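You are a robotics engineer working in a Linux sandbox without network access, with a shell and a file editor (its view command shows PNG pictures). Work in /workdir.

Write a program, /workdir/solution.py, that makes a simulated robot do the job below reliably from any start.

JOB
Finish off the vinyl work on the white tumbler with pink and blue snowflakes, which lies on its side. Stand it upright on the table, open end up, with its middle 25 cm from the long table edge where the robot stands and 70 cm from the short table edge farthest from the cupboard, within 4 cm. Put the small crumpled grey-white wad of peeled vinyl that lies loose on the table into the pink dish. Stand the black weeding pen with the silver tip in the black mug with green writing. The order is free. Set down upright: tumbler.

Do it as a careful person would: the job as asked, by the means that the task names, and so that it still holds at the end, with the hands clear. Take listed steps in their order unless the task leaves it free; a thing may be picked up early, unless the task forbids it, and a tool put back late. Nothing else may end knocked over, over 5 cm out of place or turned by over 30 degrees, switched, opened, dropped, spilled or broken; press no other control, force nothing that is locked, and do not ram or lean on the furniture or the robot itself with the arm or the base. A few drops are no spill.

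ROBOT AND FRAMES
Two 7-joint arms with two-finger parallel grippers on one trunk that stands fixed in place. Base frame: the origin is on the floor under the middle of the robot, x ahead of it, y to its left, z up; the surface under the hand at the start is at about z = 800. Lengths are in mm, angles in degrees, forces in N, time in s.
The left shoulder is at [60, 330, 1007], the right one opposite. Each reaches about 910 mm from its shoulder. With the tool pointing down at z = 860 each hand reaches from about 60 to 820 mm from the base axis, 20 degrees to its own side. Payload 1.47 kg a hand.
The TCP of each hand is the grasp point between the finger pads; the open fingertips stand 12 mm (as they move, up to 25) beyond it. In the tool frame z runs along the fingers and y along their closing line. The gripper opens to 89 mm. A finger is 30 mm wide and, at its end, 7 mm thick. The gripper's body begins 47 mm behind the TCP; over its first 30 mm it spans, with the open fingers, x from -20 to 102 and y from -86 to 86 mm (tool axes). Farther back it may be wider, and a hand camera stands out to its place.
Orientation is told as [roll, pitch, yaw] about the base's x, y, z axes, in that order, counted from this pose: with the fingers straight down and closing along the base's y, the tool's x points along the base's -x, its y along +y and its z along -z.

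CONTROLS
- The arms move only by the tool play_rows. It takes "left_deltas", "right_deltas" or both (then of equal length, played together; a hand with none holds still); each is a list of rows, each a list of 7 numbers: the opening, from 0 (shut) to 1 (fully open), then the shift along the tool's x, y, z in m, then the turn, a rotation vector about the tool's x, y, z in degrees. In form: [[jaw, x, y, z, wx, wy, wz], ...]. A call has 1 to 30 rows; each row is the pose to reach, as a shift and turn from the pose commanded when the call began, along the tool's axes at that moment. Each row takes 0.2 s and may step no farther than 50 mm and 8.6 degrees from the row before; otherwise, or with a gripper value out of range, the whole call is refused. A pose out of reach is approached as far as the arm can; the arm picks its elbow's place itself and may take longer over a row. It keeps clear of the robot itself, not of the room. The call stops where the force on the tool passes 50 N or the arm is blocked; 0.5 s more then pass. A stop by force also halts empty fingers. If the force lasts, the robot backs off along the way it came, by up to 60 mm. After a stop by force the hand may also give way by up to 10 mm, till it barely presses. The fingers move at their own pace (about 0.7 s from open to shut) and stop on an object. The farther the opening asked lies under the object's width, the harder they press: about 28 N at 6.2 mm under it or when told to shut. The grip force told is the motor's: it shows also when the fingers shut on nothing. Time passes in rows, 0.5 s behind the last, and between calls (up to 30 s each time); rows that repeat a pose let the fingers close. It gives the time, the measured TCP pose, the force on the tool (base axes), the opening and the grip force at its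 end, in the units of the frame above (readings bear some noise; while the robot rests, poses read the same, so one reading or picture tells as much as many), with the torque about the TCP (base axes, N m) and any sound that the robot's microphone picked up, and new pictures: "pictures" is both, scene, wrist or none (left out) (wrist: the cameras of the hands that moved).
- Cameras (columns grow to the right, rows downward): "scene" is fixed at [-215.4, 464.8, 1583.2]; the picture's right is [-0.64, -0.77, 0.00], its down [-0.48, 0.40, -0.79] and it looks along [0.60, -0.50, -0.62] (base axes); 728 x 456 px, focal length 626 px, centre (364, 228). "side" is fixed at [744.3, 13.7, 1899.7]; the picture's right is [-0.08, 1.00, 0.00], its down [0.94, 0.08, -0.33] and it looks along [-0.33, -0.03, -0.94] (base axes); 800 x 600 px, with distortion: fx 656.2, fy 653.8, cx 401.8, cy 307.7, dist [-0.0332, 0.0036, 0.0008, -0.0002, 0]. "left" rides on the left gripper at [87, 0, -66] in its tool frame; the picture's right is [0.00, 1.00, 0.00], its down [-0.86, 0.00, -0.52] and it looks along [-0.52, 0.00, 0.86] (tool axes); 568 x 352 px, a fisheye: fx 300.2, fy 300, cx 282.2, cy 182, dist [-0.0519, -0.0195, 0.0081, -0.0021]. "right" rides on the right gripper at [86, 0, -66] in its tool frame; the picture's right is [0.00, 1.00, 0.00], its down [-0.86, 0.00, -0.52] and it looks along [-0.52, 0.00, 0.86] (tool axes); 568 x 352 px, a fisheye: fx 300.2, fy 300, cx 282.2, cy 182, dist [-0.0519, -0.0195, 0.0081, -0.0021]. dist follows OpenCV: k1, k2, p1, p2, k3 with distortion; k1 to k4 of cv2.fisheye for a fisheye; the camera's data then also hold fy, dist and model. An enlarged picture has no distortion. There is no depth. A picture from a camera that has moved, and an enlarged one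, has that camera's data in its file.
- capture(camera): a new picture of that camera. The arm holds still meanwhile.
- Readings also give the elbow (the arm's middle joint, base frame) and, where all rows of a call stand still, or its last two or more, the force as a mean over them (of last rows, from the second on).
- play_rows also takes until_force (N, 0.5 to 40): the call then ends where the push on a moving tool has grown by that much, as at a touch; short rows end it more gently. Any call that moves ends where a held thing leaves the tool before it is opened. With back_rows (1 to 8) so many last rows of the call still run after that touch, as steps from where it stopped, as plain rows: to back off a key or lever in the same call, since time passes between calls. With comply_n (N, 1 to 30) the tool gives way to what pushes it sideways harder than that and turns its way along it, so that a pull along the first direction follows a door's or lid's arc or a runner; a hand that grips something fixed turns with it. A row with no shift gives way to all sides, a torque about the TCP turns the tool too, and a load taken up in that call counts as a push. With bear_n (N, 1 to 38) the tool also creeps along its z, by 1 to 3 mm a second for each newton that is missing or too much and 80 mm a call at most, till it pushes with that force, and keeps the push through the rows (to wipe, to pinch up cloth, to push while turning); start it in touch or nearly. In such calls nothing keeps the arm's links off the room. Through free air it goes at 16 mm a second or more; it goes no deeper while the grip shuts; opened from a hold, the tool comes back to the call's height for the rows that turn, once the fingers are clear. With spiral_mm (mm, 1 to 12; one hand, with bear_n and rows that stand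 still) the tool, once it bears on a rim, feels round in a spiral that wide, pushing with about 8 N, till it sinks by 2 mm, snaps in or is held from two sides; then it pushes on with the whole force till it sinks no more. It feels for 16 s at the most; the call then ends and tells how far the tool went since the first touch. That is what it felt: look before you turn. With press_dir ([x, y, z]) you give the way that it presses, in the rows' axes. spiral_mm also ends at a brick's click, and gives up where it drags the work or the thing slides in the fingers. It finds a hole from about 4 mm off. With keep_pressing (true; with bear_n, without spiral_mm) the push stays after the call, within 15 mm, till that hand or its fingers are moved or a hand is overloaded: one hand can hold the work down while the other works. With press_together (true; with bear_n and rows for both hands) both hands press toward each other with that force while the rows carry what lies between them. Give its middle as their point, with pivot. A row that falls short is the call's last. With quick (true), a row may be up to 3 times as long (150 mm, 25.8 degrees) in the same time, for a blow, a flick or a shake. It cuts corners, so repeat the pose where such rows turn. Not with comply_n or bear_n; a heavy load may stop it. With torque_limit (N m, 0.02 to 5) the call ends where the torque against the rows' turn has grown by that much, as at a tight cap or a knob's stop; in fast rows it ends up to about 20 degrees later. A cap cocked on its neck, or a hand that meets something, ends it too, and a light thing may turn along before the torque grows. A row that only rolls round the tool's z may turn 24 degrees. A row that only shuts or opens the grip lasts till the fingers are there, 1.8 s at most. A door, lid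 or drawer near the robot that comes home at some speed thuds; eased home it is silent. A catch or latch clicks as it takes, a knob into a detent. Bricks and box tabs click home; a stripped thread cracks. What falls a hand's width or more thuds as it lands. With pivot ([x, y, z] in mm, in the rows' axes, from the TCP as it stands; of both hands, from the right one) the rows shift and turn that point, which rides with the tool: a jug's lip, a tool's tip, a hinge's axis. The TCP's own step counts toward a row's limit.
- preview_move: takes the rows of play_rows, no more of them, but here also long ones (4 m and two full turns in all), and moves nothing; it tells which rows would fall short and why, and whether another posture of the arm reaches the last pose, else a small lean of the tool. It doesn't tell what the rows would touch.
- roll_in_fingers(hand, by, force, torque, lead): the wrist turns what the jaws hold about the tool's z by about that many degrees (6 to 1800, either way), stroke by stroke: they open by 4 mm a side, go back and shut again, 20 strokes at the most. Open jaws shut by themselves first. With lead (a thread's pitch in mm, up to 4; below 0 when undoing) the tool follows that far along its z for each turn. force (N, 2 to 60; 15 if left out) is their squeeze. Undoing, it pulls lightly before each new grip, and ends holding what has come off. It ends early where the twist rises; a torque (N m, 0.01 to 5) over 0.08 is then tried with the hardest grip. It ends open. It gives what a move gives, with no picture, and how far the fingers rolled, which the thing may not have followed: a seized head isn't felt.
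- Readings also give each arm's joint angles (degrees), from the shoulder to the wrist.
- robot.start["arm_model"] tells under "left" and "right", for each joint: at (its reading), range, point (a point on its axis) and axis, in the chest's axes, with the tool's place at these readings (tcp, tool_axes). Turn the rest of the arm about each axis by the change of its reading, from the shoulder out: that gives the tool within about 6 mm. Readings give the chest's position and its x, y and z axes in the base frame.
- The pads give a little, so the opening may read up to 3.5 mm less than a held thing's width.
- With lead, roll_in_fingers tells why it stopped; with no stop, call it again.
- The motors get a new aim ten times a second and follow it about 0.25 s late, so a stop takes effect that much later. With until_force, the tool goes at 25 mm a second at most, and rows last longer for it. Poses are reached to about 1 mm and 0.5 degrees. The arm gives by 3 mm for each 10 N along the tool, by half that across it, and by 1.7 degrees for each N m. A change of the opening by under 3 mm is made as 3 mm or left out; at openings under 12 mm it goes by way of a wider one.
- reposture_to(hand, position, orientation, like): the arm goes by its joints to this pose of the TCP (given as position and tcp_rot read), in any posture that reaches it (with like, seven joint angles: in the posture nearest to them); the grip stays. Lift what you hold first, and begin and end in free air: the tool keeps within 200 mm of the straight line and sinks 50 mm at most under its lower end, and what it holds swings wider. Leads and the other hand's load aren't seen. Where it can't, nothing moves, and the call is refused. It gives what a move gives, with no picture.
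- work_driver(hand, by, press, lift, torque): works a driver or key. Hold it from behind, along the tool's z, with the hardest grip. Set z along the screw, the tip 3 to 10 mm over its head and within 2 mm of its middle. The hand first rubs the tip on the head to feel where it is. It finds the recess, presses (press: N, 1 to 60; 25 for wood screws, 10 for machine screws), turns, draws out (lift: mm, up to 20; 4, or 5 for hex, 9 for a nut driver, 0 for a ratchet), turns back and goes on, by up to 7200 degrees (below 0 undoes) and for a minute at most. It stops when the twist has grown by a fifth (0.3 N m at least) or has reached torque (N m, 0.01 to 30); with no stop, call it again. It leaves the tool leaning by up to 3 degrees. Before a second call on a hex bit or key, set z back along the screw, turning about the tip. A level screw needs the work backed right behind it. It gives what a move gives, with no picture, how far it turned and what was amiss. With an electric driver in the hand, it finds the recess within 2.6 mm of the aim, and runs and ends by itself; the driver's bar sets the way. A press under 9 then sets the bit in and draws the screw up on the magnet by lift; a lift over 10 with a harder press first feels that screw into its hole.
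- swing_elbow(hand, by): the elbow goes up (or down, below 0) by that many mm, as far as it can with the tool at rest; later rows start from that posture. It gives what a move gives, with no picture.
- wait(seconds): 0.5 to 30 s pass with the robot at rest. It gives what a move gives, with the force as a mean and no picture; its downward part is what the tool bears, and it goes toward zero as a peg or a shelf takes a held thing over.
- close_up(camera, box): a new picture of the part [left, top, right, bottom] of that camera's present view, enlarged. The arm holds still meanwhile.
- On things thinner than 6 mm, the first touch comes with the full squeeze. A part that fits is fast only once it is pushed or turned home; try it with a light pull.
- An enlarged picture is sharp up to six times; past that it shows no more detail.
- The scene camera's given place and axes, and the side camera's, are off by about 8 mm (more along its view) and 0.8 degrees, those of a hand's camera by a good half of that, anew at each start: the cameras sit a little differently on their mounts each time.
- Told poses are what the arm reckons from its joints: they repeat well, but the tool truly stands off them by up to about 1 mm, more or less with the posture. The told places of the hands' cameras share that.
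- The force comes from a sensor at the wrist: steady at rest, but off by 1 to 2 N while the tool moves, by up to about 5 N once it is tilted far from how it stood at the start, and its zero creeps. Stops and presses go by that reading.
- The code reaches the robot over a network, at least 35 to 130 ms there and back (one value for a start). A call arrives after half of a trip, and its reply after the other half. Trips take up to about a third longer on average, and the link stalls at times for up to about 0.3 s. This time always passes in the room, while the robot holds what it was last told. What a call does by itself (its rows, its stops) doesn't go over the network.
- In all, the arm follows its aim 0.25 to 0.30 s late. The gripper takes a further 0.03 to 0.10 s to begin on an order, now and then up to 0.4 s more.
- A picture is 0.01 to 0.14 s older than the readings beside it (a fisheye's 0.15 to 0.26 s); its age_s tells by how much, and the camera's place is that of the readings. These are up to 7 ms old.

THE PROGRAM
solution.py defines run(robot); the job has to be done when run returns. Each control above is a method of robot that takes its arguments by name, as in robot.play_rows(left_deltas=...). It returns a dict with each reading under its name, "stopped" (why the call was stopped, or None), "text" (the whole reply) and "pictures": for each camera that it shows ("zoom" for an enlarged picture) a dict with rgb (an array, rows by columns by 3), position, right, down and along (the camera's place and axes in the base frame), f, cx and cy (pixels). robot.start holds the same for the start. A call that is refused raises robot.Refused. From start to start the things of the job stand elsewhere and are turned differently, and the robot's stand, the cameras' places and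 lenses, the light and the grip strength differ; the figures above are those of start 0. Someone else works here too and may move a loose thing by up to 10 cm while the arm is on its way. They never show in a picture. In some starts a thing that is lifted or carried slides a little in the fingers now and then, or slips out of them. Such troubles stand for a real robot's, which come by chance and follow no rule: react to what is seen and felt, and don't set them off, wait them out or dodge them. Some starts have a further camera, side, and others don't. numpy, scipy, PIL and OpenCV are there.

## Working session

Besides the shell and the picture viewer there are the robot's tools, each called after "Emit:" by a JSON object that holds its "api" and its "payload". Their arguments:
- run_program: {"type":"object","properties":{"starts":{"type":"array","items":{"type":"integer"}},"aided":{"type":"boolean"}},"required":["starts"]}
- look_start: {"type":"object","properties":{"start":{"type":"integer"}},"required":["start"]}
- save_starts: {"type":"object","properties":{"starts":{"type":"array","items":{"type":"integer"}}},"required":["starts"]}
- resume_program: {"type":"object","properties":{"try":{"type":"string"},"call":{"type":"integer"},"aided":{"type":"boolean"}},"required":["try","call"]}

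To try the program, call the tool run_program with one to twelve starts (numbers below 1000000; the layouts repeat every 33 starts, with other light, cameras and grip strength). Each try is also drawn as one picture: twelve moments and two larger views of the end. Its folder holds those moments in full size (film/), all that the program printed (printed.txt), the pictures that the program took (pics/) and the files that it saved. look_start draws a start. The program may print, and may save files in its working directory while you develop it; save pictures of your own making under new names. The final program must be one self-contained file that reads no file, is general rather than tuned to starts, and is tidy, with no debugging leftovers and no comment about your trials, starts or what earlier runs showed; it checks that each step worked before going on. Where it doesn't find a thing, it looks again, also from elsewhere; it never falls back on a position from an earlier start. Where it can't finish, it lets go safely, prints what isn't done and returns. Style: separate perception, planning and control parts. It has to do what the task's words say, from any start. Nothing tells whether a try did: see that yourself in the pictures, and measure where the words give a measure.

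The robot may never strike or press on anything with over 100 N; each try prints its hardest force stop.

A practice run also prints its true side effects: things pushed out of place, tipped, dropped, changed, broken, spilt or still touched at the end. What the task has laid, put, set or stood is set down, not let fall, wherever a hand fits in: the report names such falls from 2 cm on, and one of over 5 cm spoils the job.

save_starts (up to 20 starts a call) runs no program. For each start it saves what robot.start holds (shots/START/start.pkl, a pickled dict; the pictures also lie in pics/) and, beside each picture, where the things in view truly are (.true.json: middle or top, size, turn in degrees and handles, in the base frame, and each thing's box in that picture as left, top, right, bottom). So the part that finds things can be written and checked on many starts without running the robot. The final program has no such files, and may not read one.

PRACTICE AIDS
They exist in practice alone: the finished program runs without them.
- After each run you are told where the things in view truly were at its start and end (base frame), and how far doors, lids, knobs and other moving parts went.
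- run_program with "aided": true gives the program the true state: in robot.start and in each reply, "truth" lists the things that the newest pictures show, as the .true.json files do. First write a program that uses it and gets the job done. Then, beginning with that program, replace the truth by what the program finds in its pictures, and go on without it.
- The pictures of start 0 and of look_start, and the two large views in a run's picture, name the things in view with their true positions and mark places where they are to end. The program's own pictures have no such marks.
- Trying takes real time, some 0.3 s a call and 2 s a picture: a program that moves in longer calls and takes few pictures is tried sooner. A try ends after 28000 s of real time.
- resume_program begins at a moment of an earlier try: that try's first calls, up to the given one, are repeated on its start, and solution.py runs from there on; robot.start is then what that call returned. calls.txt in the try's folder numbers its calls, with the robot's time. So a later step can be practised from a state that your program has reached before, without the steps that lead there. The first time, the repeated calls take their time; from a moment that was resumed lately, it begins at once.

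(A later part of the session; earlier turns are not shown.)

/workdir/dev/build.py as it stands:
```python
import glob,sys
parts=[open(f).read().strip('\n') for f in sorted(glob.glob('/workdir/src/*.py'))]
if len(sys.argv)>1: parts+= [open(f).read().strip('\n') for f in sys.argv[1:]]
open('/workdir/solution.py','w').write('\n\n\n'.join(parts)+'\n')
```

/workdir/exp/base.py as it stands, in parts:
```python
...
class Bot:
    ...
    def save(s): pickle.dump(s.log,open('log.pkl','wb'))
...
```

```bash
cd /workdir && grep -n "began to roll" runs/034_start74/trace.txt; n=$(grep -n "began to roll" runs/034_start74/trace.txt | head -1 | cut -d: -f1); sed -n "$((n-16)),$((n+1))p" runs/034_start74/trace.txt | cut -c1-220; echo ....; n=$(grep -n "lower_to_touch" runs/034_start74/trace.txt | sed -n 2p | cut -d: -f1); sed -n "$((n-4)),$((n+12))p" runs/034_start74/trace.txt | cut -c1-220; diff <(cut -d' ' -f4 runs/033_start74/calls.txt) <(cut -d' ' -f4 runs/034_start74/calls.txt) | head -20; sed -n 100,150p runs/033_start74/calls.txt | tr '\n' ';'
```

```text
94:SETBACK Setback('the wad began to roll between the fingers')
  # 93 135.3 play r 9 [247.5, 268.0, 894.4] F [0.1, 0.1, 0.1] w 37.7 0.0 
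  # 94 137.3 play r 3 [248.0, 267.0, 893.1] F [0.0, 0.1, 0.5] w 37.7 0.1 
VIEW 20 right take bler[688,113,837]-112/90 wad[246,270,806]12/0 dish[454,28,815]69/0 pen[298,-41,807]-90/90 mug[368,-222,844]132/0 wad[459,42,811]69/0
find_wad -> [247.  268.9 807. ]  
confirm wad -> [-0.5  2.   0. ]  
  # 96 138.2 play r 1 [247.4, 269.0, 892.8] F [0.0, -0.1, 0.1] w 37.7 0.0 
  # 97 141.2 play r 8 [246.6, 269.1, 832.9] F [0.3, -0.1, 0.1] w 37.7 0.1 
  # 98 145.0 play r 24 [246.6, 268.9, 824.6] F [-0.2, -0.3, 0.3] w 37.7 0.1 stopped in row 16 (right hand): the force on the tool changed by as much as was asked; the
lower_to_touch right P[247.  268.9 827.7] x30 z0 t0 -> -3.12  4.6s
  # 99 145.8 play r 1 [246.0, 269.0, 826.7] F [0.3, 0.1, -0.1] w 37.7 0.0 
  # 100 146.8 play r 1 [246.3, 268.8, 826.5] F [0.2, 0.1, 0.2] w 22.8 0.0 
  # 101 148.1 play r 1 [246.2, 268.9, 826.5] F [0.1, 0.2, 0.2] w 19.7 0.1 
  # 102 149.5 play r 1 [246.2, 268.9, 826.5] F [0.1, 0.3, 0.0] w 15.6 0.1 
  # 103 150.8 play r 1 [247.1, 269.4, 829.7] F [0.2, -0.1, 5.4] w 12.7 13.2 
  # 104 152.9 play r 3 [247.0, 269.4, 829.9] F [0.3, 0.3, -0.1] w 37.7 0.1 
  # 105 154.5 play r 5 [246.1, 267.7, 889.3] F [0.4, 0.5, -0.3] w 37.7 0.0 
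SETBACK Setback('the wad began to roll between the fingers')
===== wad
....
confirm wad -> [ 0.  -3.5  0. ]  
  # 142 200.2 play r 1 [247.9, 270.8, 892.1] F [-0.2, 0.3, 0.0] w 37.9 0.1 
  # 143 203.2 play r 8 [248.7, 270.4, 833.3] F [0.3, 0.4, 0.4] w 37.7 0.0 
  # 144 207.2 play r 25 [248.4, 270.9, 824.5] F [0.2, 0.0, 1.1] w 37.9 0.1 stopped in row 17 (right hand): the force on the tool changed by as much as was asked; the
lower_to_touch right P[248.5 270.7 827.7] x120 z0 t0 -> -3.22  4.2s
  # 145 208.0 play r 1 [248.7, 270.9, 826.0] F [0.1, 0.3, 0.2] w 37.7 0.0 
  # 146 209.1 play r 1 [248.8, 271.0, 826.0] F [0.2, 0.3, 0.3] w 22.8 0.0 
  # 147 210.4 play r 1 [248.7, 271.0, 826.0] F [0.0, 0.4, 0.4] w 19.9 0.1 
  # 148 211.8 play r 1 [248.7, 271.0, 826.0] F [0.2, 0.2, 0.2] w 16.1 0.5 
  # 149 212.8 play r 1 [248.7, 271.0, 826.0] F [0.0, 0.3, 0.3] w 16.1 14.6 
  # 150 214.2 play r 3 [248.7, 271.0, 826.0] F [-0.1, 0.3, 0.2] w 19.9 0.0 
  # 151 215.6 play r 3 [248.7, 271.0, 826.0] F [0.2, 0.3, 0.3] w 16.1 28.0 
  # 152 216.8 play r 3 [248.9, 270.6, 856.8] F [0.0, 0.2, 0.0] w 16.1 27.7 
     IN wad [-0.5 -0.2 19.8] tilt 1 z 831.0
  # 154 222.9 play r 24 [448.1, 15.2, 869.6] F [0.1, 0.2, 0.3] w 16.1 28.1 
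     IN wad [-1.6 -0.2 19.6] tilt 1 z 844.0
carry_to_place -> Put P[448.4  15.9 833.2] x60 z0 t0 o27.0  6.6s
191a192
> play_rows
100 144.2 s play_rows;101 145.6 s play_rows;102 147.0 s play_rows;103 147.8 s play_rows;104 149.5 s play_rows;105 151.1 s play_rows;106 151.3 s preview_move;107 153.7 s play_rows;108 155.3 s play_rows;109 155.4 s capture;110 155.5 s close_up;111 155.9 s preview_move;112 157.5 s play_rows;113 160.3 s reposture_to;114 160.3 s preview_move;115 162.2 s play_rows;116 162.3 s preview_move;117 164.2 s play_rows;118 167.4 s reposture_to;119 167.5 s preview_move;120 169.1 s play_rows;121 169.1 s capture;122 169.2 s close_up;123 169.6 s preview_move;124 171.0 s play_rows;125 174.0 s reposture_to;126 174.0 s preview_move;127 175.4 s play_rows;128 175.5 s capture;129 175.6 s close_up;130 180.4 s preview_move;131 181.9 s play_rows;132 184.3 s reposture_to;133 184.4 s preview_move;134 186.2 s play_rows;135 186.3 s preview_move;136 188.2 s play_rows;137 191.4 s reposture_to;138 191.4 s preview_move;139 194.0 s play_rows;140 195.2 s play_rows;141 195.2 s capture;142 196.1 s play_rows;143 199.1 s play_rows;144 202.7 s play_rows;145 203.5 s play_rows;146 204.5 s play_rows;147 205.3 s play_rows;148 206.7 s play_rows;149 208.1 s play_rows;150 209.5 s play_rows;
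```

```bash
cd /workdir && grep -h "stopped" runs/*/trace.txt | grep -v "changed by as much" | sed -E 's/.*(stopped.*)/\1/; s/[0-9]+/N/g' | sort | uniq -c | sort -rn | head; echo; grep "stopped" runs/*/trace.txt | grep -v "changed by as much" | grep -i force | cut -c1-230 | tail -30; echo; grep -c "began to roll" runs/0[12][0-9]_*/trace.txt runs/03*/trace.txt | grep -v ":0" | tr '\n' ' '
```

```text
     21 stopped in row N (left hand): the held thing left the tool; the commanded pose is now the 
     12 stopped in row N (left hand): the held thing left the tool; the commanded pose is now the measured one
     10 stopped in row N (right hand): the held thing left the tool; the commanded pose is now the
      6 stopped in row N (left hand): the held thing left the tool; the commanded pose is now the
      2 stopped in row N (right hand): the held thing left the tool; the commanded pose is now the heard: thud
      2 stopped in row N (right hand): the held thing left the tool; the commanded pose is now th
      2 stopped in row N (left hand): the held thing left the tool; the commanded pose is now the heard: thud
      1 stopped in row N (right hand): the held thing left the tool; the commanded pose is now the measured one
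      1 stopped in row N (right hand): the force on the tool passed its limit at N N (the readings are from after the stop); the commanded pose is now the measured one']
      1 stopped in row N (right hand): the force on the tool passed its limit at N N (the readings are from after the stop); the commanded pose is now the measured one

runs/005_start0/trace.txt:   51.2 play r 3 [478.1, 158.9, 828.4] [0.2, 0.1, 165.1] F [-0.1, -0.4, 2.2] T [-0.07, 0.03, 0.0] w 14.0 28.1 q [55, 42, -8, 79, 6, 59, 61] stopped in row 1 (right hand): the force on the tool passed its 
runs/006_start0/trace.txt:   140.0 play l 1 [474.5, 156.1, 829.5] [0.2, 0.5, -134.7] F [0.2, 0.0, 0.0] T [0.0, 0.02, -0.01] w 0.0 22.4 q [9, 8, 14, 132, -4, 40, 71] stopped in row 1 (left hand): the force on the tool passed its li
runs/007_start8/trace.txt:   78.5 play r 1 [254.1, 188.7, 828.0] F [-0.3, 0.4, 2.4] w 13.5 14.2 stopped in row 1 (right hand): the force on the tool passed its limit at 50 N (the readings are from after the stop); the commanded po
runs/016_start18/trace.txt:  # 79 115.8 play r 3 [495.7, -56.2, 835.3] F [0.0, -0.2, -1.8] w 0.0 22.5 stopped in row 2 (right hand): the force on the tool passed its limit at 50 N (the reading

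runs/020_start18/trace.txt:1 runs/021_start41/trace.txt:1 runs/021_start43/trace.txt:1 runs/021_start47/trace.txt:1 runs/021_start48/trace.txt:1 runs/021_start49/trace.txt:1 runs/030_start41/trace.txt:1 runs/030_start47/trace.txt:1 runs/031_start47/trace.txt:2 runs/031_start50/trace.txt:1 runs/032_start55/trace.txt:1 runs/034_start74/trace.txt:1 
```

```bash
cd /workdir && cat > solution.py <<'EOF'
def run(robot):
    w = robot.start["right_grip_width"]
    print(robot.start["text"][:600])
    r = robot.play_rows(right_deltas=[[12.5/88.8,0,0,0,0,0,0]])
    print(r["stopped"], r["right_position"], r["right_ft_force"], r["right_grip_width"], r["right_finger_force"])
EOF
```

```text
(no output)
```

Emit:
{"api": "resume_program", "payload": {"try": "033_start74", "call": 103}}

```text
start 74: the program ran to its end; ended at 149 s after 1 calls; force stops 1, the hardest at 50 N; side effects: vinyl wad is still touched; picture: runs/035_start74/film.png
truly, at the start (base frame, mm): snowflake tumbler middle [688.0, 113.0, 837.0], turned -112.0 degrees; craft table top [680.0, 100.0, 800.0], turned -90.0 degrees; vinyl wad middle [246.0, 270.0, 806.0], turned 12.0 degrees; scrap dish middle [454.0, 28.0, 815.0], turned 69.0 degrees; weeding pen middle [298.0, -41.0, 807.0], turned -90.0 degrees; steel mug middle [368.0, -222.0, 844.0], turned 132.0 degrees; vinyl wad middle [459.0, 42.0, 811.0], turned 69.0 degrees; vinyl overhang middle [592.0, 151.0, 836.0], its own corners [[587.0, 152.0, 800.0], [588.0, 152.0, 800.0], [596.0, 149.0, 800.0], [596.0, 149.0, 800.0]], 39% lying open
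truly, at the end (base frame, mm): snowflake tumbler middle [688.0, 113.0, 837.0], turned -112.0 degrees; craft table top [680.0, 100.0, 800.0], turned -90.0 degrees; vinyl wad middle [248.0, 268.0, 806.0], turned 19.0 degrees; scrap dish middle [454.0, 28.0, 815.0], turned 69.0 degrees; weeding pen middle [298.0, -41.0, 807.0], turned -90.0 degrees; steel mug middle [368.0, -222.0, 844.0], turned 132.0 degrees; vinyl wad middle [459.0, 42.0, 811.0], turned 69.0 degrees; resin ball middle [552.0, 429.0, 823.0], turned -90.0 degrees; vinyl overhang middle [592.0, 151.0, 836.0], its own corners [[587.0, 152.0, 800.0], [588.0, 152.0, 800.0], [596.0, 149.0, 800.0], [596.0, 149.0, 800.0]], 39% lying open; epoxy cup middle [535.0, 600.0, 831.0], turned -90.0 degrees; eye bolt middle [600.0, 434.0, 808.0], turned 100.0 degrees; epoxy brush middle [515.0, 790.0, 804.0], turned -87.0 degrees; long vinyl strip middle [653.0, 99.0, 812.0], its own corners [[694.0, 70.0, 826.0], [600.0, 135.0, 802.0], [604.0, 139.0, 801.0], [695.0, 71.0, 821.0]], 100% lying open; resin ball middle [670.0, 423.0, 826.0], turned -90.0 degrees
truly, parts that move: heat gun switch turns from -12 (shut) to 12 (open) degrees: -12 at the start, -12 to -12 on the way, -12 at the end; kitchen scale tare button slides from 0 (shut) to 2 (open) mm: -0 at the start, -0 to -0 on the way, -0 at the end
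t: 147.8
left_position: [340.0, 599.3, 1139.8]
left_tcp_rot: [0.0, 14.7, -145.3]
left_ft_force: [0.9, 0.3, 0.7]
left_mean force: [0.87, 0.27, 0.64]
left_torque: [-0.06, 0.15, 0.03]
left_grip_width: 88.8
left_finger_force: 0.0
left_joint angles: [-45.1, -28.0, -0.2, 119.3, 2.6, 74.2, -11.0]
left_elbow: [-3.9, 266.0, 1290.0]
right_position: [248.9, 268.6, 828.1]
right_tcp_rot: [0.0, 0.3, -149.9]
right_ft_force: [0.1, 0.3, 1.1]
right_mean force: [0.25, -0.94, 3.34]
right_torque: [0.0, 0.04, 0.02]
right_grip_width: 14.4
right_finger_force: 3.3
right_joint angles: [70.6, 38.7, 2.5, 85.6, -2.1, 55.6
None [250.1, 269.0, 828.2] [0.2, 0.0, 0.8] 13.9 15.1
```

```bash
cd /workdir && cat > solution.py <<'EOF'
def run(robot):
    w = robot.start["right_grip_width"]
    print(w, robot.start["right_position"])
    r = robot.play_rows(right_deltas=[[12.5/88.8,0,0,0,0,0,0]], until_force=12.0)
    print(r["t"], r["stopped"], r["right_position"], r["right_ft_force"], r["right_grip_width"], r["right_finger_force"])
    r = robot.play_rows(right_deltas=[[9/88.8,0,0,0,0,0,0]], until_force=12.0)
    print(r["t"], r["stopped"], r["right_position"], r["right_ft_force"], r["right_grip_width"], r["right_finger_force"])
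EOF
```

```text
(no output)
```

Emit:
{"api": "resume_program", "payload": {"try": "033_start74", "call": 102}}

```text
start 74: the program ran to its end; ended at 149 s after 2 calls; force stops 1, the hardest at 50 N; side effects: vinyl wad is still touched; picture: runs/036_start74/film.png
truly, at the start (base frame, mm): snowflake tumbler middle [688.0, 113.0, 837.0], turned -112.0 degrees; craft table top [680.0, 100.0, 800.0], turned -90.0 degrees; vinyl wad middle [246.0, 270.0, 806.0], turned 12.0 degrees; scrap dish middle [454.0, 28.0, 815.0], turned 69.0 degrees; weeding pen middle [298.0, -41.0, 807.0], turned -90.0 degrees; steel mug middle [368.0, -222.0, 844.0], turned 132.0 degrees; vinyl wad middle [459.0, 42.0, 811.0], turned 69.0 degrees; vinyl overhang middle [592.0, 151.0, 836.0], its own corners [[587.0, 152.0, 800.0], [588.0, 152.0, 800.0], [596.0, 149.0, 800.0], [596.0, 149.0, 800.0]], 39% lying open
truly, at the end (base frame, mm): snowflake tumbler middle [688.0, 113.0, 837.0], turned -112.0 degrees; craft table top [680.0, 100.0, 800.0], turned -90.0 degrees; vinyl wad middle [248.0, 268.0, 806.0], turned 19.0 degrees; scrap dish middle [454.0, 28.0, 815.0], turned 69.0 degrees; weeding pen middle [298.0, -41.0, 807.0], turned -90.0 degrees; steel mug middle [368.0, -222.0, 844.0], turned 132.0 degrees; vinyl wad middle [459.0, 42.0, 811.0], turned 69.0 degrees; resin ball middle [552.0, 429.0, 823.0], turned -90.0 degrees; vinyl overhang middle [592.0, 151.0, 836.0], its own corners [[587.0, 152.0, 800.0], [588.0, 152.0, 800.0], [596.0, 149.0, 800.0], [596.0, 149.0, 800.0]], 39% lying open; epoxy cup middle [535.0, 600.0, 831.0], turned -90.0 degrees; eye bolt middle [600.0, 434.0, 808.0], turned 100.0 degrees; epoxy brush middle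 [515.0, 790.0, 804.0], turned -87.0 degrees; long vinyl strip middle [653.0, 99.0, 812.0], its own corners [[694.0, 70.0, 826.0], [600.0, 135.0, 802.0], [604.0, 139.0, 801.0], [695.0, 71.0, 821.0]], 100% lying open; resin ball middle [670.0, 423.0, 826.0], turned -90.0 degrees
truly, parts that move: heat gun switch turns from -12 (shut) to 12 (open) degrees: -12 at the start, -12 to -12 on the way, -12 at the end; kitchen scale tare button slides from 0 (shut) to 2 (open) mm: -0 at the start, -0 to -0 on the way, -0 at the end
15.6 [249.0, 269.1, 826.7]
147.8 stopped in row 1 (right hand): the force on the tool passed its limit at 50 N (the readings are from after the stop); the commanded pose is now the measured one [249.5, 268.9, 828.8] [0.3, 0.7, 2.5] 13.7 11.8
149.2 None [249.5, 268.9, 828.8] [0.1, 0.0, 3.0] 13.7 16.3
```

```bash
cd /workdir && python3 dev/build.py && cmp solution.py final_v1.py && echo same
```

```text
same
```

Emit:
{"api": "run_program", "payload": {"starts": [23,24,25,26,27,28,29,30,31,32], "aided": false}}

```text
start 23: the program ran to its end; ended at 598 s after 438 calls; force stops 1, the hardest at 50 N; side effects: none; picture: runs/037_start23/film.png
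truly, at the start (base frame, mm): snowflake tumbler middle [638.0, 163.0, 837.0], turned -112.0 degrees; craft table top [630.0, 150.0, 800.0], turned -90.0 degrees; vinyl wad middle [498.0, 139.0, 806.0], turned -122.0 degrees; scrap dish middle [504.0, -113.0, 815.0], turned 23.0 degrees; weeding pen middle [248.0, 9.0, 807.0], turned -90.0 degrees; steel mug middle [259.0, -162.0, 844.0], turned 143.0 degrees; vinyl overhang middle [542.0, 201.0, 836.0], its own corners [[538.0, 202.0, 800.0], [538.0, 202.0, 800.0], [546.0, 199.0, 800.0], [546.0, 199.0, 800.0]], 39% lying open; vinyl wad middle [517.0, -107.0, 811.0], turned 23.0 degrees; long vinyl strip middle [603.0, 149.0, 812.0], its own corners [[644.0, 120.0, 826.0], [550.0, 185.0, 802.0], [554.0, 189.0, 801.0], [645.0, 121.0, 821.0]], 100% lying open; tumbler cradle middle [545.0, -270.0, 821.0], turned -90.0 degrees; size label middle [695.0, -312.0, 950.0], turned 0.0 degrees
truly, at the end (base frame, mm): snowflake tumbler middle [430.0, 297.0, 903.0], turned 4.0 degrees; craft table top [630.0, 150.0, 800.0], turned -90.0 degrees; vinyl wad middle [487.0, -119.0, 809.0], turned 44.0 degrees; scrap dish middle [504.0, -113.0, 815.0], turned 23.0 degrees; weeding pen middle [272.0, -199.0, 876.0], turned -117.0 degrees; steel mug middle [260.0, -166.0, 844.0], turned 145.0 degrees; epoxy cup middle [485.0, 650.0, 831.0], turned -90.0 degrees; resin ball middle [502.0, 479.0, 823.0], turned -90.0 degrees; microfibre cloth middle [543.0, -608.0, 803.0], its own corners [[466.0, -533.0, 803.0], [470.0, -680.0, 805.0], [617.0, -680.0, 804.0], [613.0, -533.0, 803.0]], 100% lying open; long vinyl strip middle [452.0, 325.0, 876.0], its own corners [[466.0, 313.0, 925.0], [437.0, 333.0, 814.0], [432.0, 334.0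, 816.0], [464.0, 318.0, 926.0]], 30% lying open; eye bolt middle [550.0, 484.0, 808.0], turned 100.0 degrees; paint brush middle [545.0, -480.0, 804.0], turned -2.0 degrees; vinyl squeegee middle [490.0, -401.0, 805.0], turned -82.0 degrees; epoxy brush middle [465.0, 840.0, 804.0], turned -87.0 degrees; heat gun switch middle [639.0, 735.0, 857.0], turned to -12.0 degrees (shut -12.0, open 12.0); resin ball middle [620.0, 473.0, 826.0], turned -90.0 degrees
truly, parts that move: weeding pen button slides from 0 (shut) to 5 (open) mm: -0 at the start, -0 to -0 on the way, -0 at the end; UV lamp key slides from 0 (shut) to 2 (open) mm: -0 at the start, -0 to -0 on the way, -0 at the end; heat gun switch turns from -12 (shut) to 12 (open) degrees: -12 at the start, -12 to -12 on the way, -12 at the end; kitchen scale tare button slides from 0 (shut) to 2 (open) mm: -0 at the start, -0 to -0 on the way, -0 at the end
Setback: the wad began to roll between the fingers
Setback: the fingers did not close on the wad
Setback: the wad began to roll between the fingers
Setback: the fingers did not close on the wad
Setback: the wad began to roll between the fingers
Setback: the wad slipped out of the fingers
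Done: put the wad of vinyl into the pink dish
Done: stand the weeding pen in the black mug
Done: stand the tumbler upright at its place

start 24: the program ran to its end; ended at 458 s after 327 calls; force stops 0; side effects: none; picture: runs/037_start24/film.png
truly, at the start (base frame, mm): snowflake tumbler middle [638.0, 113.0, 837.0], turned -112.0 degrees; craft table top [630.0, 100.0, 800.0], turned -90.0 degrees; vinyl wad middle [279.0, 255.0, 806.0], turned 153.0 degrees; scrap dish middle [573.0, -74.0, 815.0], turned -137.0 degrees; weeding pen middle [248.0, -41.0, 807.0], turned -90.0 degrees; steel mug middle [336.0, -250.0, 844.0], turned -168.0 degrees; vinyl overhang middle [542.0, 151.0, 836.0], its own corners [[537.0, 152.0, 800.0], [538.0, 152.0, 800.0], [546.0, 149.0, 800.0], [546.0, 149.0, 800.0]], 39% lying open; resin ball middle [502.0, 429.0, 823.0], turned -90.0 degrees; long vinyl strip middle [603.0, 99.0, 812.0], its own corners [[644.0, 70.0, 826.0], [550.0, 135.0, 802.0], [554.0, 139.0, 801.0], [645.0, 71.0, 821.0]], 100% lying open; eye bolt middle [550.0, 434.0, 808.0], turned 100.0 degrees; resin ball middle [620.0, 423.0, 826.0], turned -90.0 degrees; weeding pen button middle [315.0, -40.0, 806.0], slid to -0.0 (shut 0.0, open 5.0); tool tray middle [609.0, 454.0, 804.0], turned -77.0 degrees; vinyl wad middle [562.0, -84.0, 811.0], turned -137.0 degrees
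truly, at the end (base frame, mm): snowflake tumbler middle [431.0, 247.0, 904.0], turned 1.0 degrees; craft table top [630.0, 100.0, 800.0], turned -90.0 degrees; vinyl wad middle [580.0, -60.0, 810.0], turned 109.0 degrees; scrap dish middle [573.0, -74.0, 815.0], turned -137.0 degrees; weeding pen middle [345.0, -302.0, 875.0], turned -43.0 degrees; steel mug middle [336.0, -254.0, 844.0], turned -167.0 degrees; epoxy cup middle [485.0, 600.0, 831.0], turned -90.0 degrees; weeding pen button middle [350.0, -311.0, 942.0], slid to -0.0 (shut 0.0, open 5.0); resin ball middle [502.0, 429.0, 823.0], turned -90.0 degrees; paint brush middle [545.0, -530.0, 804.0], turned -2.0 degrees; microfibre cloth middle [543.0, -658.0, 803.0], its own corners [[466.0, -583.0, 803.0], [470.0, -730.0, 805.0], [617.0, -730.0, 804.0], [613.0, -583.0, 803.0]], 100% lying open; vinyl squeegee middle [490.0, -451.0, 805.0], turned -82.0 degrees; epoxy brush middle [465.0, 790.0, 804.0], turned -87.0 degrees; heat gun switch middle [639.0, 685.0, 857.0], turned to -12.0 degrees (shut -12.0, open 12.0); eye bolt middle [550.0, 434.0, 808.0], turned 100.0 degrees; heat gun middle [613.0, 685.0, 827.0], turned -90.0 degrees
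truly, parts that move: weeding pen button slides from 0 (shut) to 5 (open) mm: -0 at the start, -0 to -0 on the way, -0 at the end; UV lamp key slides from 0 (shut) to 2 (open) mm: -0 at the start, -0 to -0 on the way, -0 at the end; heat gun switch turns from -12 (shut) to 12 (open) degrees: -12 at the start, -12 to -12 on the way, -12 at the end; kitchen scale tare button slides from 0 (shut) to 2 (open) mm: -0 at the start, -0 to -0 on the way, -0 at the end
Setback: the wad began to roll between the fingers
Setback: the wad slipped out of the fingers
Setback: the fingers did not close on the pen
Done: put the wad of vinyl into the pink dish
Done: stand the weeding pen in the black mug
Done: stand the tumbler upright at its place

start 25: the program ran to its end; ended at 419 s after 284 calls; force stops 1, the hardest at 50 N; side effects: none; picture: runs/037_start25/film.png
truly, at the start (base frame, mm): snowflake tumbler middle [688.0, 163.0, 837.0], turned -112.0 degrees; craft table top [680.0, 150.0, 800.0], turned -90.0 degrees; vinyl wad middle [414.0, 91.0, 806.0], turned 38.0 degrees; scrap dish middle [525.0, -121.0, 815.0], turned -130.0 degrees; weeding pen middle [298.0, 9.0, 807.0], turned -90.0 degrees; steel mug middle [346.0, -230.0, 844.0], turned -2.0 degrees; weeding pen button middle [365.0, 10.0, 806.0], slid to -0.0 (shut 0.0, open 5.0); vinyl wad middle [516.0, -133.0, 811.0], turned -130.0 degrees; vinyl overhang middle [592.0, 201.0, 836.0], its own corners [[588.0, 202.0, 800.0], [588.0, 202.0, 800.0], [596.0, 199.0, 800.0], [596.0, 199.0, 800.0]], 39% lying open; tumbler cradle middle [595.0, -270.0, 821.0], turned -90.0 degrees
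truly, at the end (base frame, mm): snowflake tumbler middle [480.0, 301.0, 902.0], turned -15.0 degrees; craft table top [680.0, 150.0, 800.0], turned -90.0 degrees; vinyl wad middle [533.0, -111.0, 807.0], turned 118.0 degrees; scrap dish middle [525.0, -121.0, 815.0], turned -130.0 degrees; weeding pen middle [363.0, -238.0, 876.0], turned -123.0 degrees; steel mug middle [347.0, -230.0, 844.0], turned -2.0 degrees; epoxy cup middle [535.0, 650.0, 831.0], turned -90.0 degrees; short vinyl strip middle [461.0, 330.0, 872.0], its own corners [[445.0, 313.0, 817.0], [478.0, 337.0, 929.0], [483.0, 337.0, 927.0], [447.0, 318.0, 815.0]], 26% lying open; resin ball middle [552.0, 479.0, 823.0], turned -90.0 degrees; weeding pen button middle [370.0, -249.0, 941.0], slid to -0.0 (shut 0.0, open 5.0); long vinyl strip middle [509.0, 320.0, 876.0], its own corners [[516.0, 303.0, 925.0], [498.0, 332.0, 814.0], [494.0, 335.0, 815.0], [516.0, 308.0, 926.0]], 21% lying open; microfibre cloth middle [593.0, -608.0, 803.0], its own corners [[516.0, -533.0, 803.0], [520.0, -680.0, 805.0], [667.0, -680.0, 804.0], [663.0, -533.0, 803.0]], 100% lying open; eye bolt middle [600.0, 484.0, 808.0], turned 100.0 degrees; paint brush middle [595.0, -480.0, 804.0], turned -2.0 degrees; vinyl squeegee middle [540.0, -401.0, 805.0], turned -82.0 degrees; epoxy brush middle [515.0, 840.0, 804.0], turned -87.0 degrees
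truly, parts that move: weeding pen button slides from 0 (shut) to 5 (open) mm: -0 at the start, -0 to -0 on the way, -0 at the end; heat gun switch turns from -12 (shut) to 12 (open) degrees: -12 at the start, -12 to -12 on the way, -12 at the end; kitchen scale tare button slides from 0 (shut) to 2 (open) mm: -0 at the start, -0 to -0 on the way, -0 at the end
Setback: the fingers did not close on the wad
Setback: the wad began to roll between the fingers
Done: put the wad of vinyl into the pink dish
Done: stand the weeding pen in the black mug
Done: stand the tumbler upright at its place

start 26: the program ran to its end; ended at 344 s after 238 calls; force stops 0; side effects: none; picture: runs/037_start26/film.png
truly, at the start (base frame, mm): snowflake tumbler middle [638.0, 163.0, 837.0], turned -112.0 degrees; craft table top [630.0, 150.0, 800.0], turned -90.0 degrees; vinyl wad middle [309.0, -84.0, 806.0], turned 150.0 degrees; scrap dish middle [388.0, 96.0, 815.0], turned -2.0 degrees; weeding pen middle [248.0, 9.0, 807.0], turned -90.0 degrees; steel mug middle [298.0, -232.0, 844.0], turned -165.0 degrees; vinyl overhang middle [542.0, 201.0, 836.0], its own corners [[538.0, 202.0, 800.0], [538.0, 202.0, 800.0], [546.0, 199.0, 800.0], [546.0, 199.0, 800.0]], 39% lying open; weeding pen button middle [315.0, 10.0, 806.0], slid to -0.0 (shut 0.0, open 5.0); vinyl wad middle [403.0, 96.0, 811.0], turned -2.0 degrees; tumbler cradle middle [545.0, -270.0, 821.0], turned -90.0 degrees; resin ball middle [502.0, 479.0, 823.0], turned -90.0 degrees; long vinyl strip middle [603.0, 149.0, 812.0], its own corners [[644.0, 120.0, 826.0], [550.0, 185.0, 802.0], [554.0, 189.0, 801.0], [645.0, 121.0, 821.0]], 100% lying open; eye bolt middle [550.0,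 484.0, 808.0], turned 100.0 degrees; blank tumbler middle [695.0, -275.0, 902.0], turned -90.0 degrees; vinyl squeegee middle [490.0, -401.0, 805.0], turned -82.0 degrees; resin ball middle [620.0, 473.0, 826.0], turned -90.0 degrees
truly, at the end (base frame, mm): snowflake tumbler middle [430.0, 299.0, 903.0], turned 18.0 degrees; craft table top [630.0, 150.0, 800.0], turned -90.0 degrees; vinyl wad middle [376.0, 97.0, 810.0], turned -127.0 degrees; scrap dish middle [388.0, 96.0, 815.0], turned -2.0 degrees; weeding pen middle [309.0, -279.0, 876.0], turned -134.0 degrees; steel mug middle [298.0, -235.0, 844.0], turned -164.0 degrees; epoxy cup middle [485.0, 650.0, 831.0], turned -90.0 degrees; weeding pen button middle [312.0, -292.0, 941.0], slid to -0.0 (shut 0.0, open 5.0); resin ball middle [502.0, 479.0, 823.0], turned -90.0 degrees; microfibre cloth middle [543.0, -608.0, 803.0], its own corners [[466.0, -533.0, 803.0], [470.0, -680.0, 805.0], [617.0, -680.0, 804.0], [613.0, -533.0, 803.0]], 100% lying open; eye bolt middle [550.0, 484.0, 808.0], turned 100.0 degrees; paint brush middle [545.0, -480.0, 804.0], turned -2.0 degrees; vinyl squeegee middle [490.0, -401.0, 805.0], turned -82.0 degrees; epoxy brush middle [465.0, 840.0, 804.0], turned -87.0 degrees; heat gun switch middle [639.0, 735.0, 857.0], turned to -12.0 degrees (shut -12.0, open 12.0); resin ball middle [620.0, 473.0, 826.0], turned -90.0 degrees
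truly, parts that move: weeding pen button slides from 0 (shut) to 5 (open) mm: -0 at the start, -0 to -0 on the way, -0 at the end; UV lamp key slides from 0 (shut) to 2 (open) mm: -0 at the start, -0 to -0 on the way, -0 at the end; heat gun switch turns from -12 (shut) to 12 (open) degrees: -12 at the start, -12 to -12 on the way, -12 at the end; kitchen scale tare button slides from 0 (shut) to 2 (open) mm: -0 at the start, -0 to -0 on the way, -0 at the end
Setback: the wad began to roll between the fingers
Done: put the wad of vinyl into the pink dish
Done: stand the weeding pen in the black mug
Done: stand the tumbler upright at its place

start 27: the program ran to its end; ended at 390 s after 269 calls; force stops 1, the hardest at 50 N; side effects: none; picture: runs/037_start27/film.png
truly, at the start (base frame, mm): snowflake tumbler middle [688.0, 163.0, 837.0], turned -111.0 degrees; vinyl wad middle [296.0, -60.0, 806.0], turned -163.0 degrees; scrap dish middle [425.0, 115.0, 815.0], turned -67.0 degrees; weeding pen middle [298.0, 9.0, 807.0], turned -90.0 degrees; steel mug middle [422.0, -235.0, 844.0], turned -59.0 degrees; vinyl wad middle [431.0, 102.0, 811.0], turned -67.0 degrees; vinyl overhang middle [592.0, 201.0, 836.0], its own corners [[587.0, 202.0, 800.0], [587.0, 202.0, 800.0], [596.0, 199.0, 800.0], [596.0, 199.0, 800.0]], 39% lying open; tumbler cradle middle [595.0, -270.0, 821.0], turned -90.0 degrees
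truly, at the end (base frame, mm): snowflake tumbler middle [481.0, 300.0, 903.0], turned -16.0 degrees; craft table top [680.0, 150.0, 800.0], turned -90.0 degrees; vinyl wad middle [417.0, 129.0, 810.0], turned -132.0 degrees; scrap dish middle [425.0, 115.0, 815.0], turned -67.0 degrees; weeding pen middle [459.0, -251.0, 876.0], turned -109.0 degrees; steel mug middle [425.0, -237.0, 844.0], turned -61.0 degrees; epoxy cup middle [535.0, 650.0, 831.0], turned -90.0 degrees; resin ball middle [552.0, 479.0, 823.0], turned -90.0 degrees; weeding pen button middle [469.0, -260.0, 941.0], slid to -0.0 (shut 0.0, open 5.0); microfibre cloth middle [593.0, -607.0, 803.0], its own corners [[516.0, -533.0, 803.0], [520.0, -680.0, 805.0], [667.0, -680.0, 804.0], [663.0, -533.0, 803.0]], 100% lying open; long vinyl strip middle [511.0, 318.0, 877.0], its own corners [[518.0, 301.0, 925.0], [500.0, 331.0, 814.0], [496.0, 333.0, 816.0], [517.0, 306.0, 927.0]], 23% lying open; eye bolt middle [600.0, 484.0, 808.0], turned 100.0 degrees; paint brush middle [595.0, -480.0, 804.0], turned -2.0 degrees; vinyl squeegee middle [540.0, -401.0, 805.0], turned -82.0 degrees; epoxy brush middle [515.0, 840.0, 804.0], turned -87.0 degrees
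truly, parts that move: weeding pen button slides from 0 (shut) to 5 (open) mm: -0 at the start, -0 to -0 on the way, -0 at the end; UV lamp key slides from 0 (shut) to 2 (open) mm: -0 at the start, -0 to -0 on the way, -0 at the end; heat gun switch turns from -12 (shut) to 12 (open) degrees: -12 at the start, -12 to -12 on the way, -12 at the end; kitchen scale tare button slides from 0 (shut) to 2 (open) mm: -0 at the start, -0 to -0 on the way, -0 at the end
Setback: the wad began to roll between the fingers
Setback: the fingers did not close on the wad
Done: put the wad of vinyl into the pink dish
Done: stand the weeding pen in the black mug
Done: stand the tumbler upright at its place

start 28: the program ran to its end; ended at 360 s after 270 calls; force stops 0; side effects: none; picture: runs/037_start28/film.png
truly, at the start (base frame, mm): snowflake tumbler middle [638.0, 113.0, 837.0], turned -111.0 degrees; craft table top [630.0, 100.0, 800.0], turned -90.0 degrees; vinyl wad middle [202.0, 65.0, 806.0], turned 166.0 degrees; scrap dish middle [437.0, -41.0, 815.0], turned 129.0 degrees; weeding pen middle [248.0, -41.0, 807.0], turned -90.0 degrees; steel mug middle [235.0, -292.0, 844.0], turned 28.0 degrees; vinyl overhang middle [542.0, 151.0, 836.0], its own corners [[537.0, 152.0, 800.0], [537.0, 152.0, 800.0], [546.0, 149.0, 800.0], [546.0, 149.0, 800.0]], 39% lying open; vinyl wad middle [427.0, -30.0, 811.0], turned 129.0 degrees; weeding pen button middle [315.0, -40.0, 806.0], slid to -0.0 (shut 0.0, open 5.0); resin ball middle [502.0, 429.0, 823.0], turned -90.0 degrees; tumbler cradle middle [545.0, -320.0, 821.0], turned -90.0 degrees
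truly, at the end (base frame, mm): snowflake tumbler middle [431.0, 249.0, 903.0], turned 1.0 degrees; craft table top [630.0, 100.0, 800.0], turned -90.0 degrees; vinyl wad middle [444.0, -52.0, 810.0], turned -172.0 degrees; scrap dish middle [437.0, -41.0, 815.0], turned 129.0 degrees; weeding pen middle [226.0, -287.0, 861.0], turned -146.0 degrees; steel mug middle [234.0, -297.0, 844.0], turned 29.0 degrees; epoxy cup middle [485.0, 600.0, 831.0], turned -90.0 degrees; weeding pen button middle [230.0, -333.0, 910.0], slid to -0.0 (shut 0.0, open 5.0); resin ball middle [502.0, 429.0, 823.0], turned -90.0 degrees; paint brush middle [545.0, -530.0, 804.0], turned -2.0 degrees; microfibre cloth middle [543.0, -657.0, 803.0], its own corners [[466.0, -583.0, 803.0], [470.0, -730.0, 805.0], [617.0, -730.0, 804.0], [613.0, -583.0, 803.0]], 100% lying open; vinyl squeegee middle [490.0, -451.0, 805.0], turned -82.0 degrees; epoxy brush middle [465.0, 790.0, 804.0], turned -87.0 degrees; heat gun switch middle [639.0, 685.0, 857.0], turned to -12.0 degrees (shut -12.0, open 12.0); eye bolt middle [550.0, 434.0, 808.0], turned 100.0 degrees; heat gun middle [613.0, 685.0, 827.0], turned -90.0 degrees
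truly, parts that move: weeding pen button slides from 0 (shut) to 5 (open) mm: -0 at the start, -0 to -0 on the way, -0 at the end; UV lamp key slides from 0 (shut) to 2 (open) mm: -0 at the start, -0 to -0 on the way, -0 at the end; heat gun switch turns from -12 (shut) to 12 (open) degrees: -12 at the start, -12 to -12 on the way, -12 at the end; kitchen scale tare button slides from 0 (shut) to 2 (open) mm: -0 at the start, -0 to -0 on the way, -0 at the end; UV lamp tray slides from 0 (shut) to 85 (open) mm: 0 at the start, 0 to 0 on the way, 0 at the end
Done: put the wad of vinyl into the pink dish
Done: stand the weeding pen in the black mug
Done: stand the tumbler upright at its place

start 29: the program ran to its end; ended at 323 s after 219 calls; force stops 0; side effects: none; picture: runs/037_start29/film.png
truly, at the start (base frame, mm): snowflake tumbler middle [638.0, 63.0, 837.0], turned -112.0 degrees; craft table top [630.0, 50.0, 800.0], turned -90.0 degrees; vinyl wad middle [504.0, -34.0, 806.0], turned -165.0 degrees; scrap dish middle [390.0, 14.0, 815.0], turned 119.0 degrees; weeding pen middle [248.0, -91.0, 807.0], turned -90.0 degrees; steel mug middle [349.0, -305.0, 844.0], turned 74.0 degrees; vinyl wad middle [382.0, 27.0, 811.0], turned 119.0 degrees; vinyl overhang middle [542.0, 101.0, 836.0], its own corners [[537.0, 102.0, 800.0], [538.0, 102.0, 800.0], [546.0, 99.0, 800.0], [546.0, 99.0, 800.0]], 39% lying open; tumbler cradle middle [545.0, -370.0, 821.0], turned -90.0 degrees
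truly, at the end (base frame, mm): snowflake tumbler middle [429.0, 199.0, 903.0], turned -13.0 degrees; craft table top [630.0, 50.0, 800.0], turned -90.0 degrees; vinyl wad middle [391.0, 5.0, 810.0], turned -154.0 degrees; scrap dish middle [390.0, 14.0, 815.0], turned 119.0 degrees; weeding pen middle [352.0, -322.0, 876.0], turned -107.0 degrees; steel mug middle [349.0, -305.0, 844.0], turned 74.0 degrees; weeding pen button middle [362.0, -330.0, 942.0], slid to -0.0 (shut 0.0, open 5.0); epoxy cup middle [485.0, 550.0, 831.0], turned -90.0 degrees; epoxy brush middle [465.0, 740.0, 804.0], turned -87.0 degrees; vinyl squeegee middle [490.0, -501.0, 805.0], turned -82.0 degrees; paint brush middle [545.0, -580.0, 804.0], turned -2.0 degrees; microfibre cloth middle [543.0, -708.0, 803.0], its own corners [[466.0, -633.0, 803.0], [470.0, -780.0, 805.0], [617.0, -780.0, 804.0], [613.0, -633.0, 803.0]], 100% lying open; heat gun switch middle [639.0, 635.0, 857.0], turned to -12.0 degrees (shut -12.0, open 12.0); resin ball middle [502.0, 379.0, 823.0], turned -90.0 degrees; heat gun middle [613.0, 635.0, 827.0], turned -90.0 degrees; eye bolt middle [550.0, 384.0, 808.0], turned 100.0 degrees
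truly, parts that move: heat gun switch turns from -12 (shut) to 12 (open) degrees: -12 at the start, -12 to -12 on the way, -12 at the end; weeding pen button slides from 0 (shut) to 5 (open) mm: -0 at the start, -0 to -0 on the way, -0 at the end; kitchen scale tare button slides from 0 (shut) to 2 (open) mm: -0 at the start, -0 to -0 on the way, -0 at the end; UV lamp key slides from 0 (shut) to 2 (open) mm: -0 at the start, -0 to -0 on the way, -0 at the end
Done: put the wad of vinyl into the pink dish
Done: stand the weeding pen in the black mug
Done: stand the tumbler upright at its place

start 30: the program ran to its end; ended at 416 s after 282 calls; force stops 0; side effects: none; picture: runs/037_start30/film.png
truly, at the start (base frame, mm): snowflake tumbler middle [638.0, 13.0, 837.0], turned -112.0 degrees; craft table top [630.0, 0.0, 800.0], turned -90.0 degrees; vinyl wad middle [335.0, 35.0, 806.0], turned 157.0 degrees; scrap dish middle [400.0, -99.0, 815.0], turned 34.0 degrees; weeding pen middle [248.0, -141.0, 807.0], turned -90.0 degrees; steel mug middle [382.0, -265.0, 844.0], turned -71.0 degrees; vinyl overhang middle [542.0, 51.0, 836.0], its own corners [[537.0, 52.0, 800.0], [538.0, 52.0, 800.0], [546.0, 49.0, 800.0], [546.0, 49.0, 800.0]], 39% lying open; weeding pen button middle [315.0, -140.0, 806.0], slid to -0.0 (shut 0.0, open 5.0); vinyl wad middle [412.0, -91.0, 811.0], turned 34.0 degrees; resin ball middle [502.0, 329.0, 823.0], turned -90.0 degrees; eye bolt middle [550.0, 334.0, 808.0], turned 100.0 degrees; resin ball middle [620.0, 323.0, 826.0], turned -90.0 degrees
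truly, at the end (base frame, mm): snowflake tumbler middle [428.0, 150.0, 903.0], turned -94.0 degrees; craft table top [630.0, 0.0, 800.0], turned -90.0 degrees; vinyl wad middle [387.0, -104.0, 807.0], turned -66.0 degrees; scrap dish middle [400.0, -99.0, 815.0], turned 34.0 degrees; weeding pen middle [424.0, -273.0, 875.0], turned -98.0 degrees; steel mug middle [382.0, -265.0, 844.0], turned -71.0 degrees; epoxy cup middle [485.0, 500.0, 831.0], turned -90.0 degrees; epoxy brush middle [465.0, 690.0, 804.0], turned -87.0 degrees; vinyl squeegee middle [490.0, -551.0, 805.0], turned -82.0 degrees; weeding pen button middle [436.0, -280.0, 941.0], slid to -0.0 (shut 0.0, open 5.0); paint brush middle [545.0, -630.0, 804.0], turned -2.0 degrees; heat gun switch middle [639.0, 585.0, 857.0], turned to -12.0 degrees (shut -12.0, open 12.0); heat gun middle [613.0, 585.0, 827.0], turned -90.0 degrees; tumbler cradle middle [545.0, -420.0, 821.0], turned -90.0 degrees; microfibre cloth middle [543.0, -758.0, 803.0], its own corners [[466.0, -683.0, 803.0], [470.0, -830.0, 805.0], [616.0, -830.0, 804.0], [613.0, -683.0, 803.0]], 100% lying open; size label middle [695.0, -462.0, 950.0], turned 0.0 degrees
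truly, parts that move: weeding pen button slides from 0 (shut) to 5 (open) mm: -0 at the start, -0 to -0 on the way, -0 at the end; heat gun switch turns from -12 (shut) to 12 (open) degrees: -12 at the start, -12 to -12 on the way, -12 at the end; turner arbor turns from 0 (shut) to 360 (open) degrees: 0 at the start, 0 to 0 on the way, 0 at the end; UV lamp key slides from 0 (shut) to 2 (open) mm: -0 at the start, -0 to -0 on the way, -0 at the end
Setback: the wad began to roll between the fingers
Setback: the wad slipped out of the fingers
Done: put the wad of vinyl into the pink dish
Done: stand the weeding pen in the black mug
Done: stand the tumbler upright at its place

start 31: the program ran to its end; ended at 305 s after 204 calls; force stops 0; side effects: none; picture: runs/037_start31/film.png
truly, at the start (base frame, mm): snowflake tumbler middle [688.0, 163.0, 837.0], turned -112.0 degrees; craft table top [680.0, 150.0, 800.0], turned -90.0 degrees; vinyl wad middle [409.0, 62.0, 806.0], turned 12.0 degrees; scrap dish middle [588.0, -124.0, 815.0], turned 169.0 degrees; weeding pen middle [298.0, 9.0, 807.0], turned -90.0 degrees; steel mug middle [409.0, -244.0, 844.0], turned 16.0 degrees; vinyl overhang middle [592.0, 201.0, 836.0], its own corners [[588.0, 202.0, 800.0], [588.0, 202.0, 800.0], [596.0, 199.0, 800.0], [596.0, 199.0, 800.0]], 39% lying open; vinyl wad middle [573.0, -121.0, 811.0], turned 169.0 degrees
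truly, at the end (base frame, mm): snowflake tumbler middle [481.0, 299.0, 902.0], turned -15.0 degrees; craft table top [680.0, 150.0, 800.0], turned -90.0 degrees; vinyl wad middle [602.0, -123.0, 810.0], turned -4.0 degrees; scrap dish middle [588.0, -124.0, 815.0], turned 169.0 degrees; weeding pen middle [433.0, -233.0, 875.0], turned -67.0 degrees; steel mug middle [409.0, -244.0, 844.0], turned 15.0 degrees; epoxy cup middle [535.0, 650.0, 831.0], turned -90.0 degrees; resin ball middle [552.0, 479.0, 823.0], turned -90.0 degrees; microfibre cloth middle [593.0, -608.0, 803.0], its own corners [[516.0, -533.0, 803.0], [520.0, -680.0, 805.0], [667.0, -680.0, 804.0], [663.0, -533.0, 803.0]], 100% lying open; weeding pen button middle [447.0, -235.0, 941.0], slid to -0.0 (shut 0.0, open 5.0); eye bolt middle [600.0, 484.0, 808.0], turned 100.0 degrees; paint brush middle [595.0, -480.0, 804.0], turned -2.0 degrees; vinyl squeegee middle [540.0, -401.0, 805.0], turned -82.0 degrees; epoxy brush middle [515.0, 840.0, 804.0], turned -87.0 degrees
truly, parts that move: weeding pen button slides from 0 (shut) to 5 (open) mm: -0 at the start, -0 to -0 on the way, -0 at the end; UV lamp key slides from 0 (shut) to 2 (open) mm: -0 at the start, -0 to -0 on the way, -0 at the end; heat gun switch turns from -12 (shut) to 12 (open) degrees: -12 at the start, -12 to -12 on the way, -12 at the end; kitchen scale tare button slides from 0 (shut) to 2 (open) mm: -0 at the start, -0 to -0 on the way, -0 at the end
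Done: put the wad of vinyl into the pink dish
Done: stand the weeding pen in the black mug
Done: stand the tumbler upright at its place

start 32: the program ran to its end; ended at 323 s after 225 calls; force stops 0; side effects: none; picture: runs/037_start32/film.png
truly, at the start (base frame, mm): snowflake tumbler middle [688.0, 63.0, 837.0], turned -112.0 degrees; vinyl wad middle [414.0, 76.0, 806.0], turned -128.0 degrees; scrap dish middle [484.0, -41.0, 815.0], turned -34.0 degrees; weeding pen middle [298.0, -91.0, 807.0], turned -90.0 degrees; steel mug middle [405.0, -328.0, 844.0], turned 52.0 degrees; weeding pen button middle [365.0, -90.0, 806.0], slid to -0.0 (shut 0.0, open 5.0); vinyl overhang middle [592.0, 101.0, 836.0], its own corners [[587.0, 102.0, 800.0], [588.0, 102.0, 800.0], [596.0, 99.0, 800.0], [596.0, 99.0, 800.0]], 39% lying open; vinyl wad middle [496.0, -49.0, 811.0], turned -34.0 degrees
truly, at the end (base frame, mm): snowflake tumbler middle [481.0, 198.0, 903.0], turned -31.0 degrees; craft table top [680.0, 50.0, 800.0], turned -90.0 degrees; vinyl wad middle [469.0, -35.0, 810.0], turned -139.0 degrees; scrap dish middle [484.0, -41.0, 815.0], turned -34.0 degrees; weeding pen middle [370.0, -342.0, 876.0], turned 156.0 degrees; steel mug middle [402.0, -330.0, 844.0], turned 53.0 degrees; weeding pen button middle [361.0, -352.0, 941.0], slid to -0.0 (shut 0.0, open 5.0); epoxy cup middle [535.0, 550.0, 831.0], turned -90.0 degrees; epoxy brush middle [515.0, 740.0, 804.0], turned -87.0 degrees; vinyl squeegee middle [540.0, -501.0, 805.0], turned -82.0 degrees; paint brush middle [595.0, -580.0, 804.0], turned -2.0 degrees; microfibre cloth middle [593.0, -708.0, 803.0], its own corners [[516.0, -633.0, 803.0],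 [520.0, -780.0, 805.0], [667.0, -780.0, 804.0], [663.0, -633.0, 803.0]], 100% lying open; resin ball middle [552.0, 379.0, 823.0], turned -90.0 degrees
truly, parts that move: weeding pen button slides from 0 (shut) to 5 (open) mm: -0 at the start, -0 to -0 on the way, -0 at the end; heat gun switch turns from -12 (shut) to 12 (open) degrees: -12 at the start, -12 to -12 on the way, -12 at the end; kitchen scale tare button slides from 0 (shut) to 2 (open) mm: -0 at the start, -0 to -0 on the way, -0 at the end; UV lamp key slides from 0 (shut) to 2 (open) mm: -0 at the start, -0 to -0 on the way, -0 at the end
Done: put the wad of vinyl into the pink dish
Done: stand the weeding pen in the black mug
Done: stand the tumbler upright at its place
```

```bash
cd /workdir && ls runs/037_start23/film && python3 - <<'EOF'
from PIL import Image, ImageDraw
import glob
W,H=560,350
M=Image.new('RGB',(W*3,H*4))
for k,s in enumerate(range(23,33)):
    fs=sorted(glob.glob(f'runs/037_start{s}/film/*'))
    im=Image.open(f'runs/037_start{s}/film.png').crop((0,600,640,1000))
    cand=[f for f in fs if 'end' not in f]
    im=Image.open(cand[-1]).convert('RGB')
    w,h=im.size
    im=im.crop((int(w*.12),int(h*.25),int(w*.87),h)).resize((W,H),Image.LANCZOS)
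    ImageDraw.Draw(im).text((5,5),str(s),fill='yellow')
    M.paste(im,(k%3*W,k//3*H))
M.save('dev/a.png')
EOF
```

```text
00_0s.png
01_23s.png
02_47s.png
03_98s.png
04_127s.png
05_161s.png
06_202s.png
07_250s.png
08_314s.png
09_391s.png
10_486s.png
11_598s.png
```

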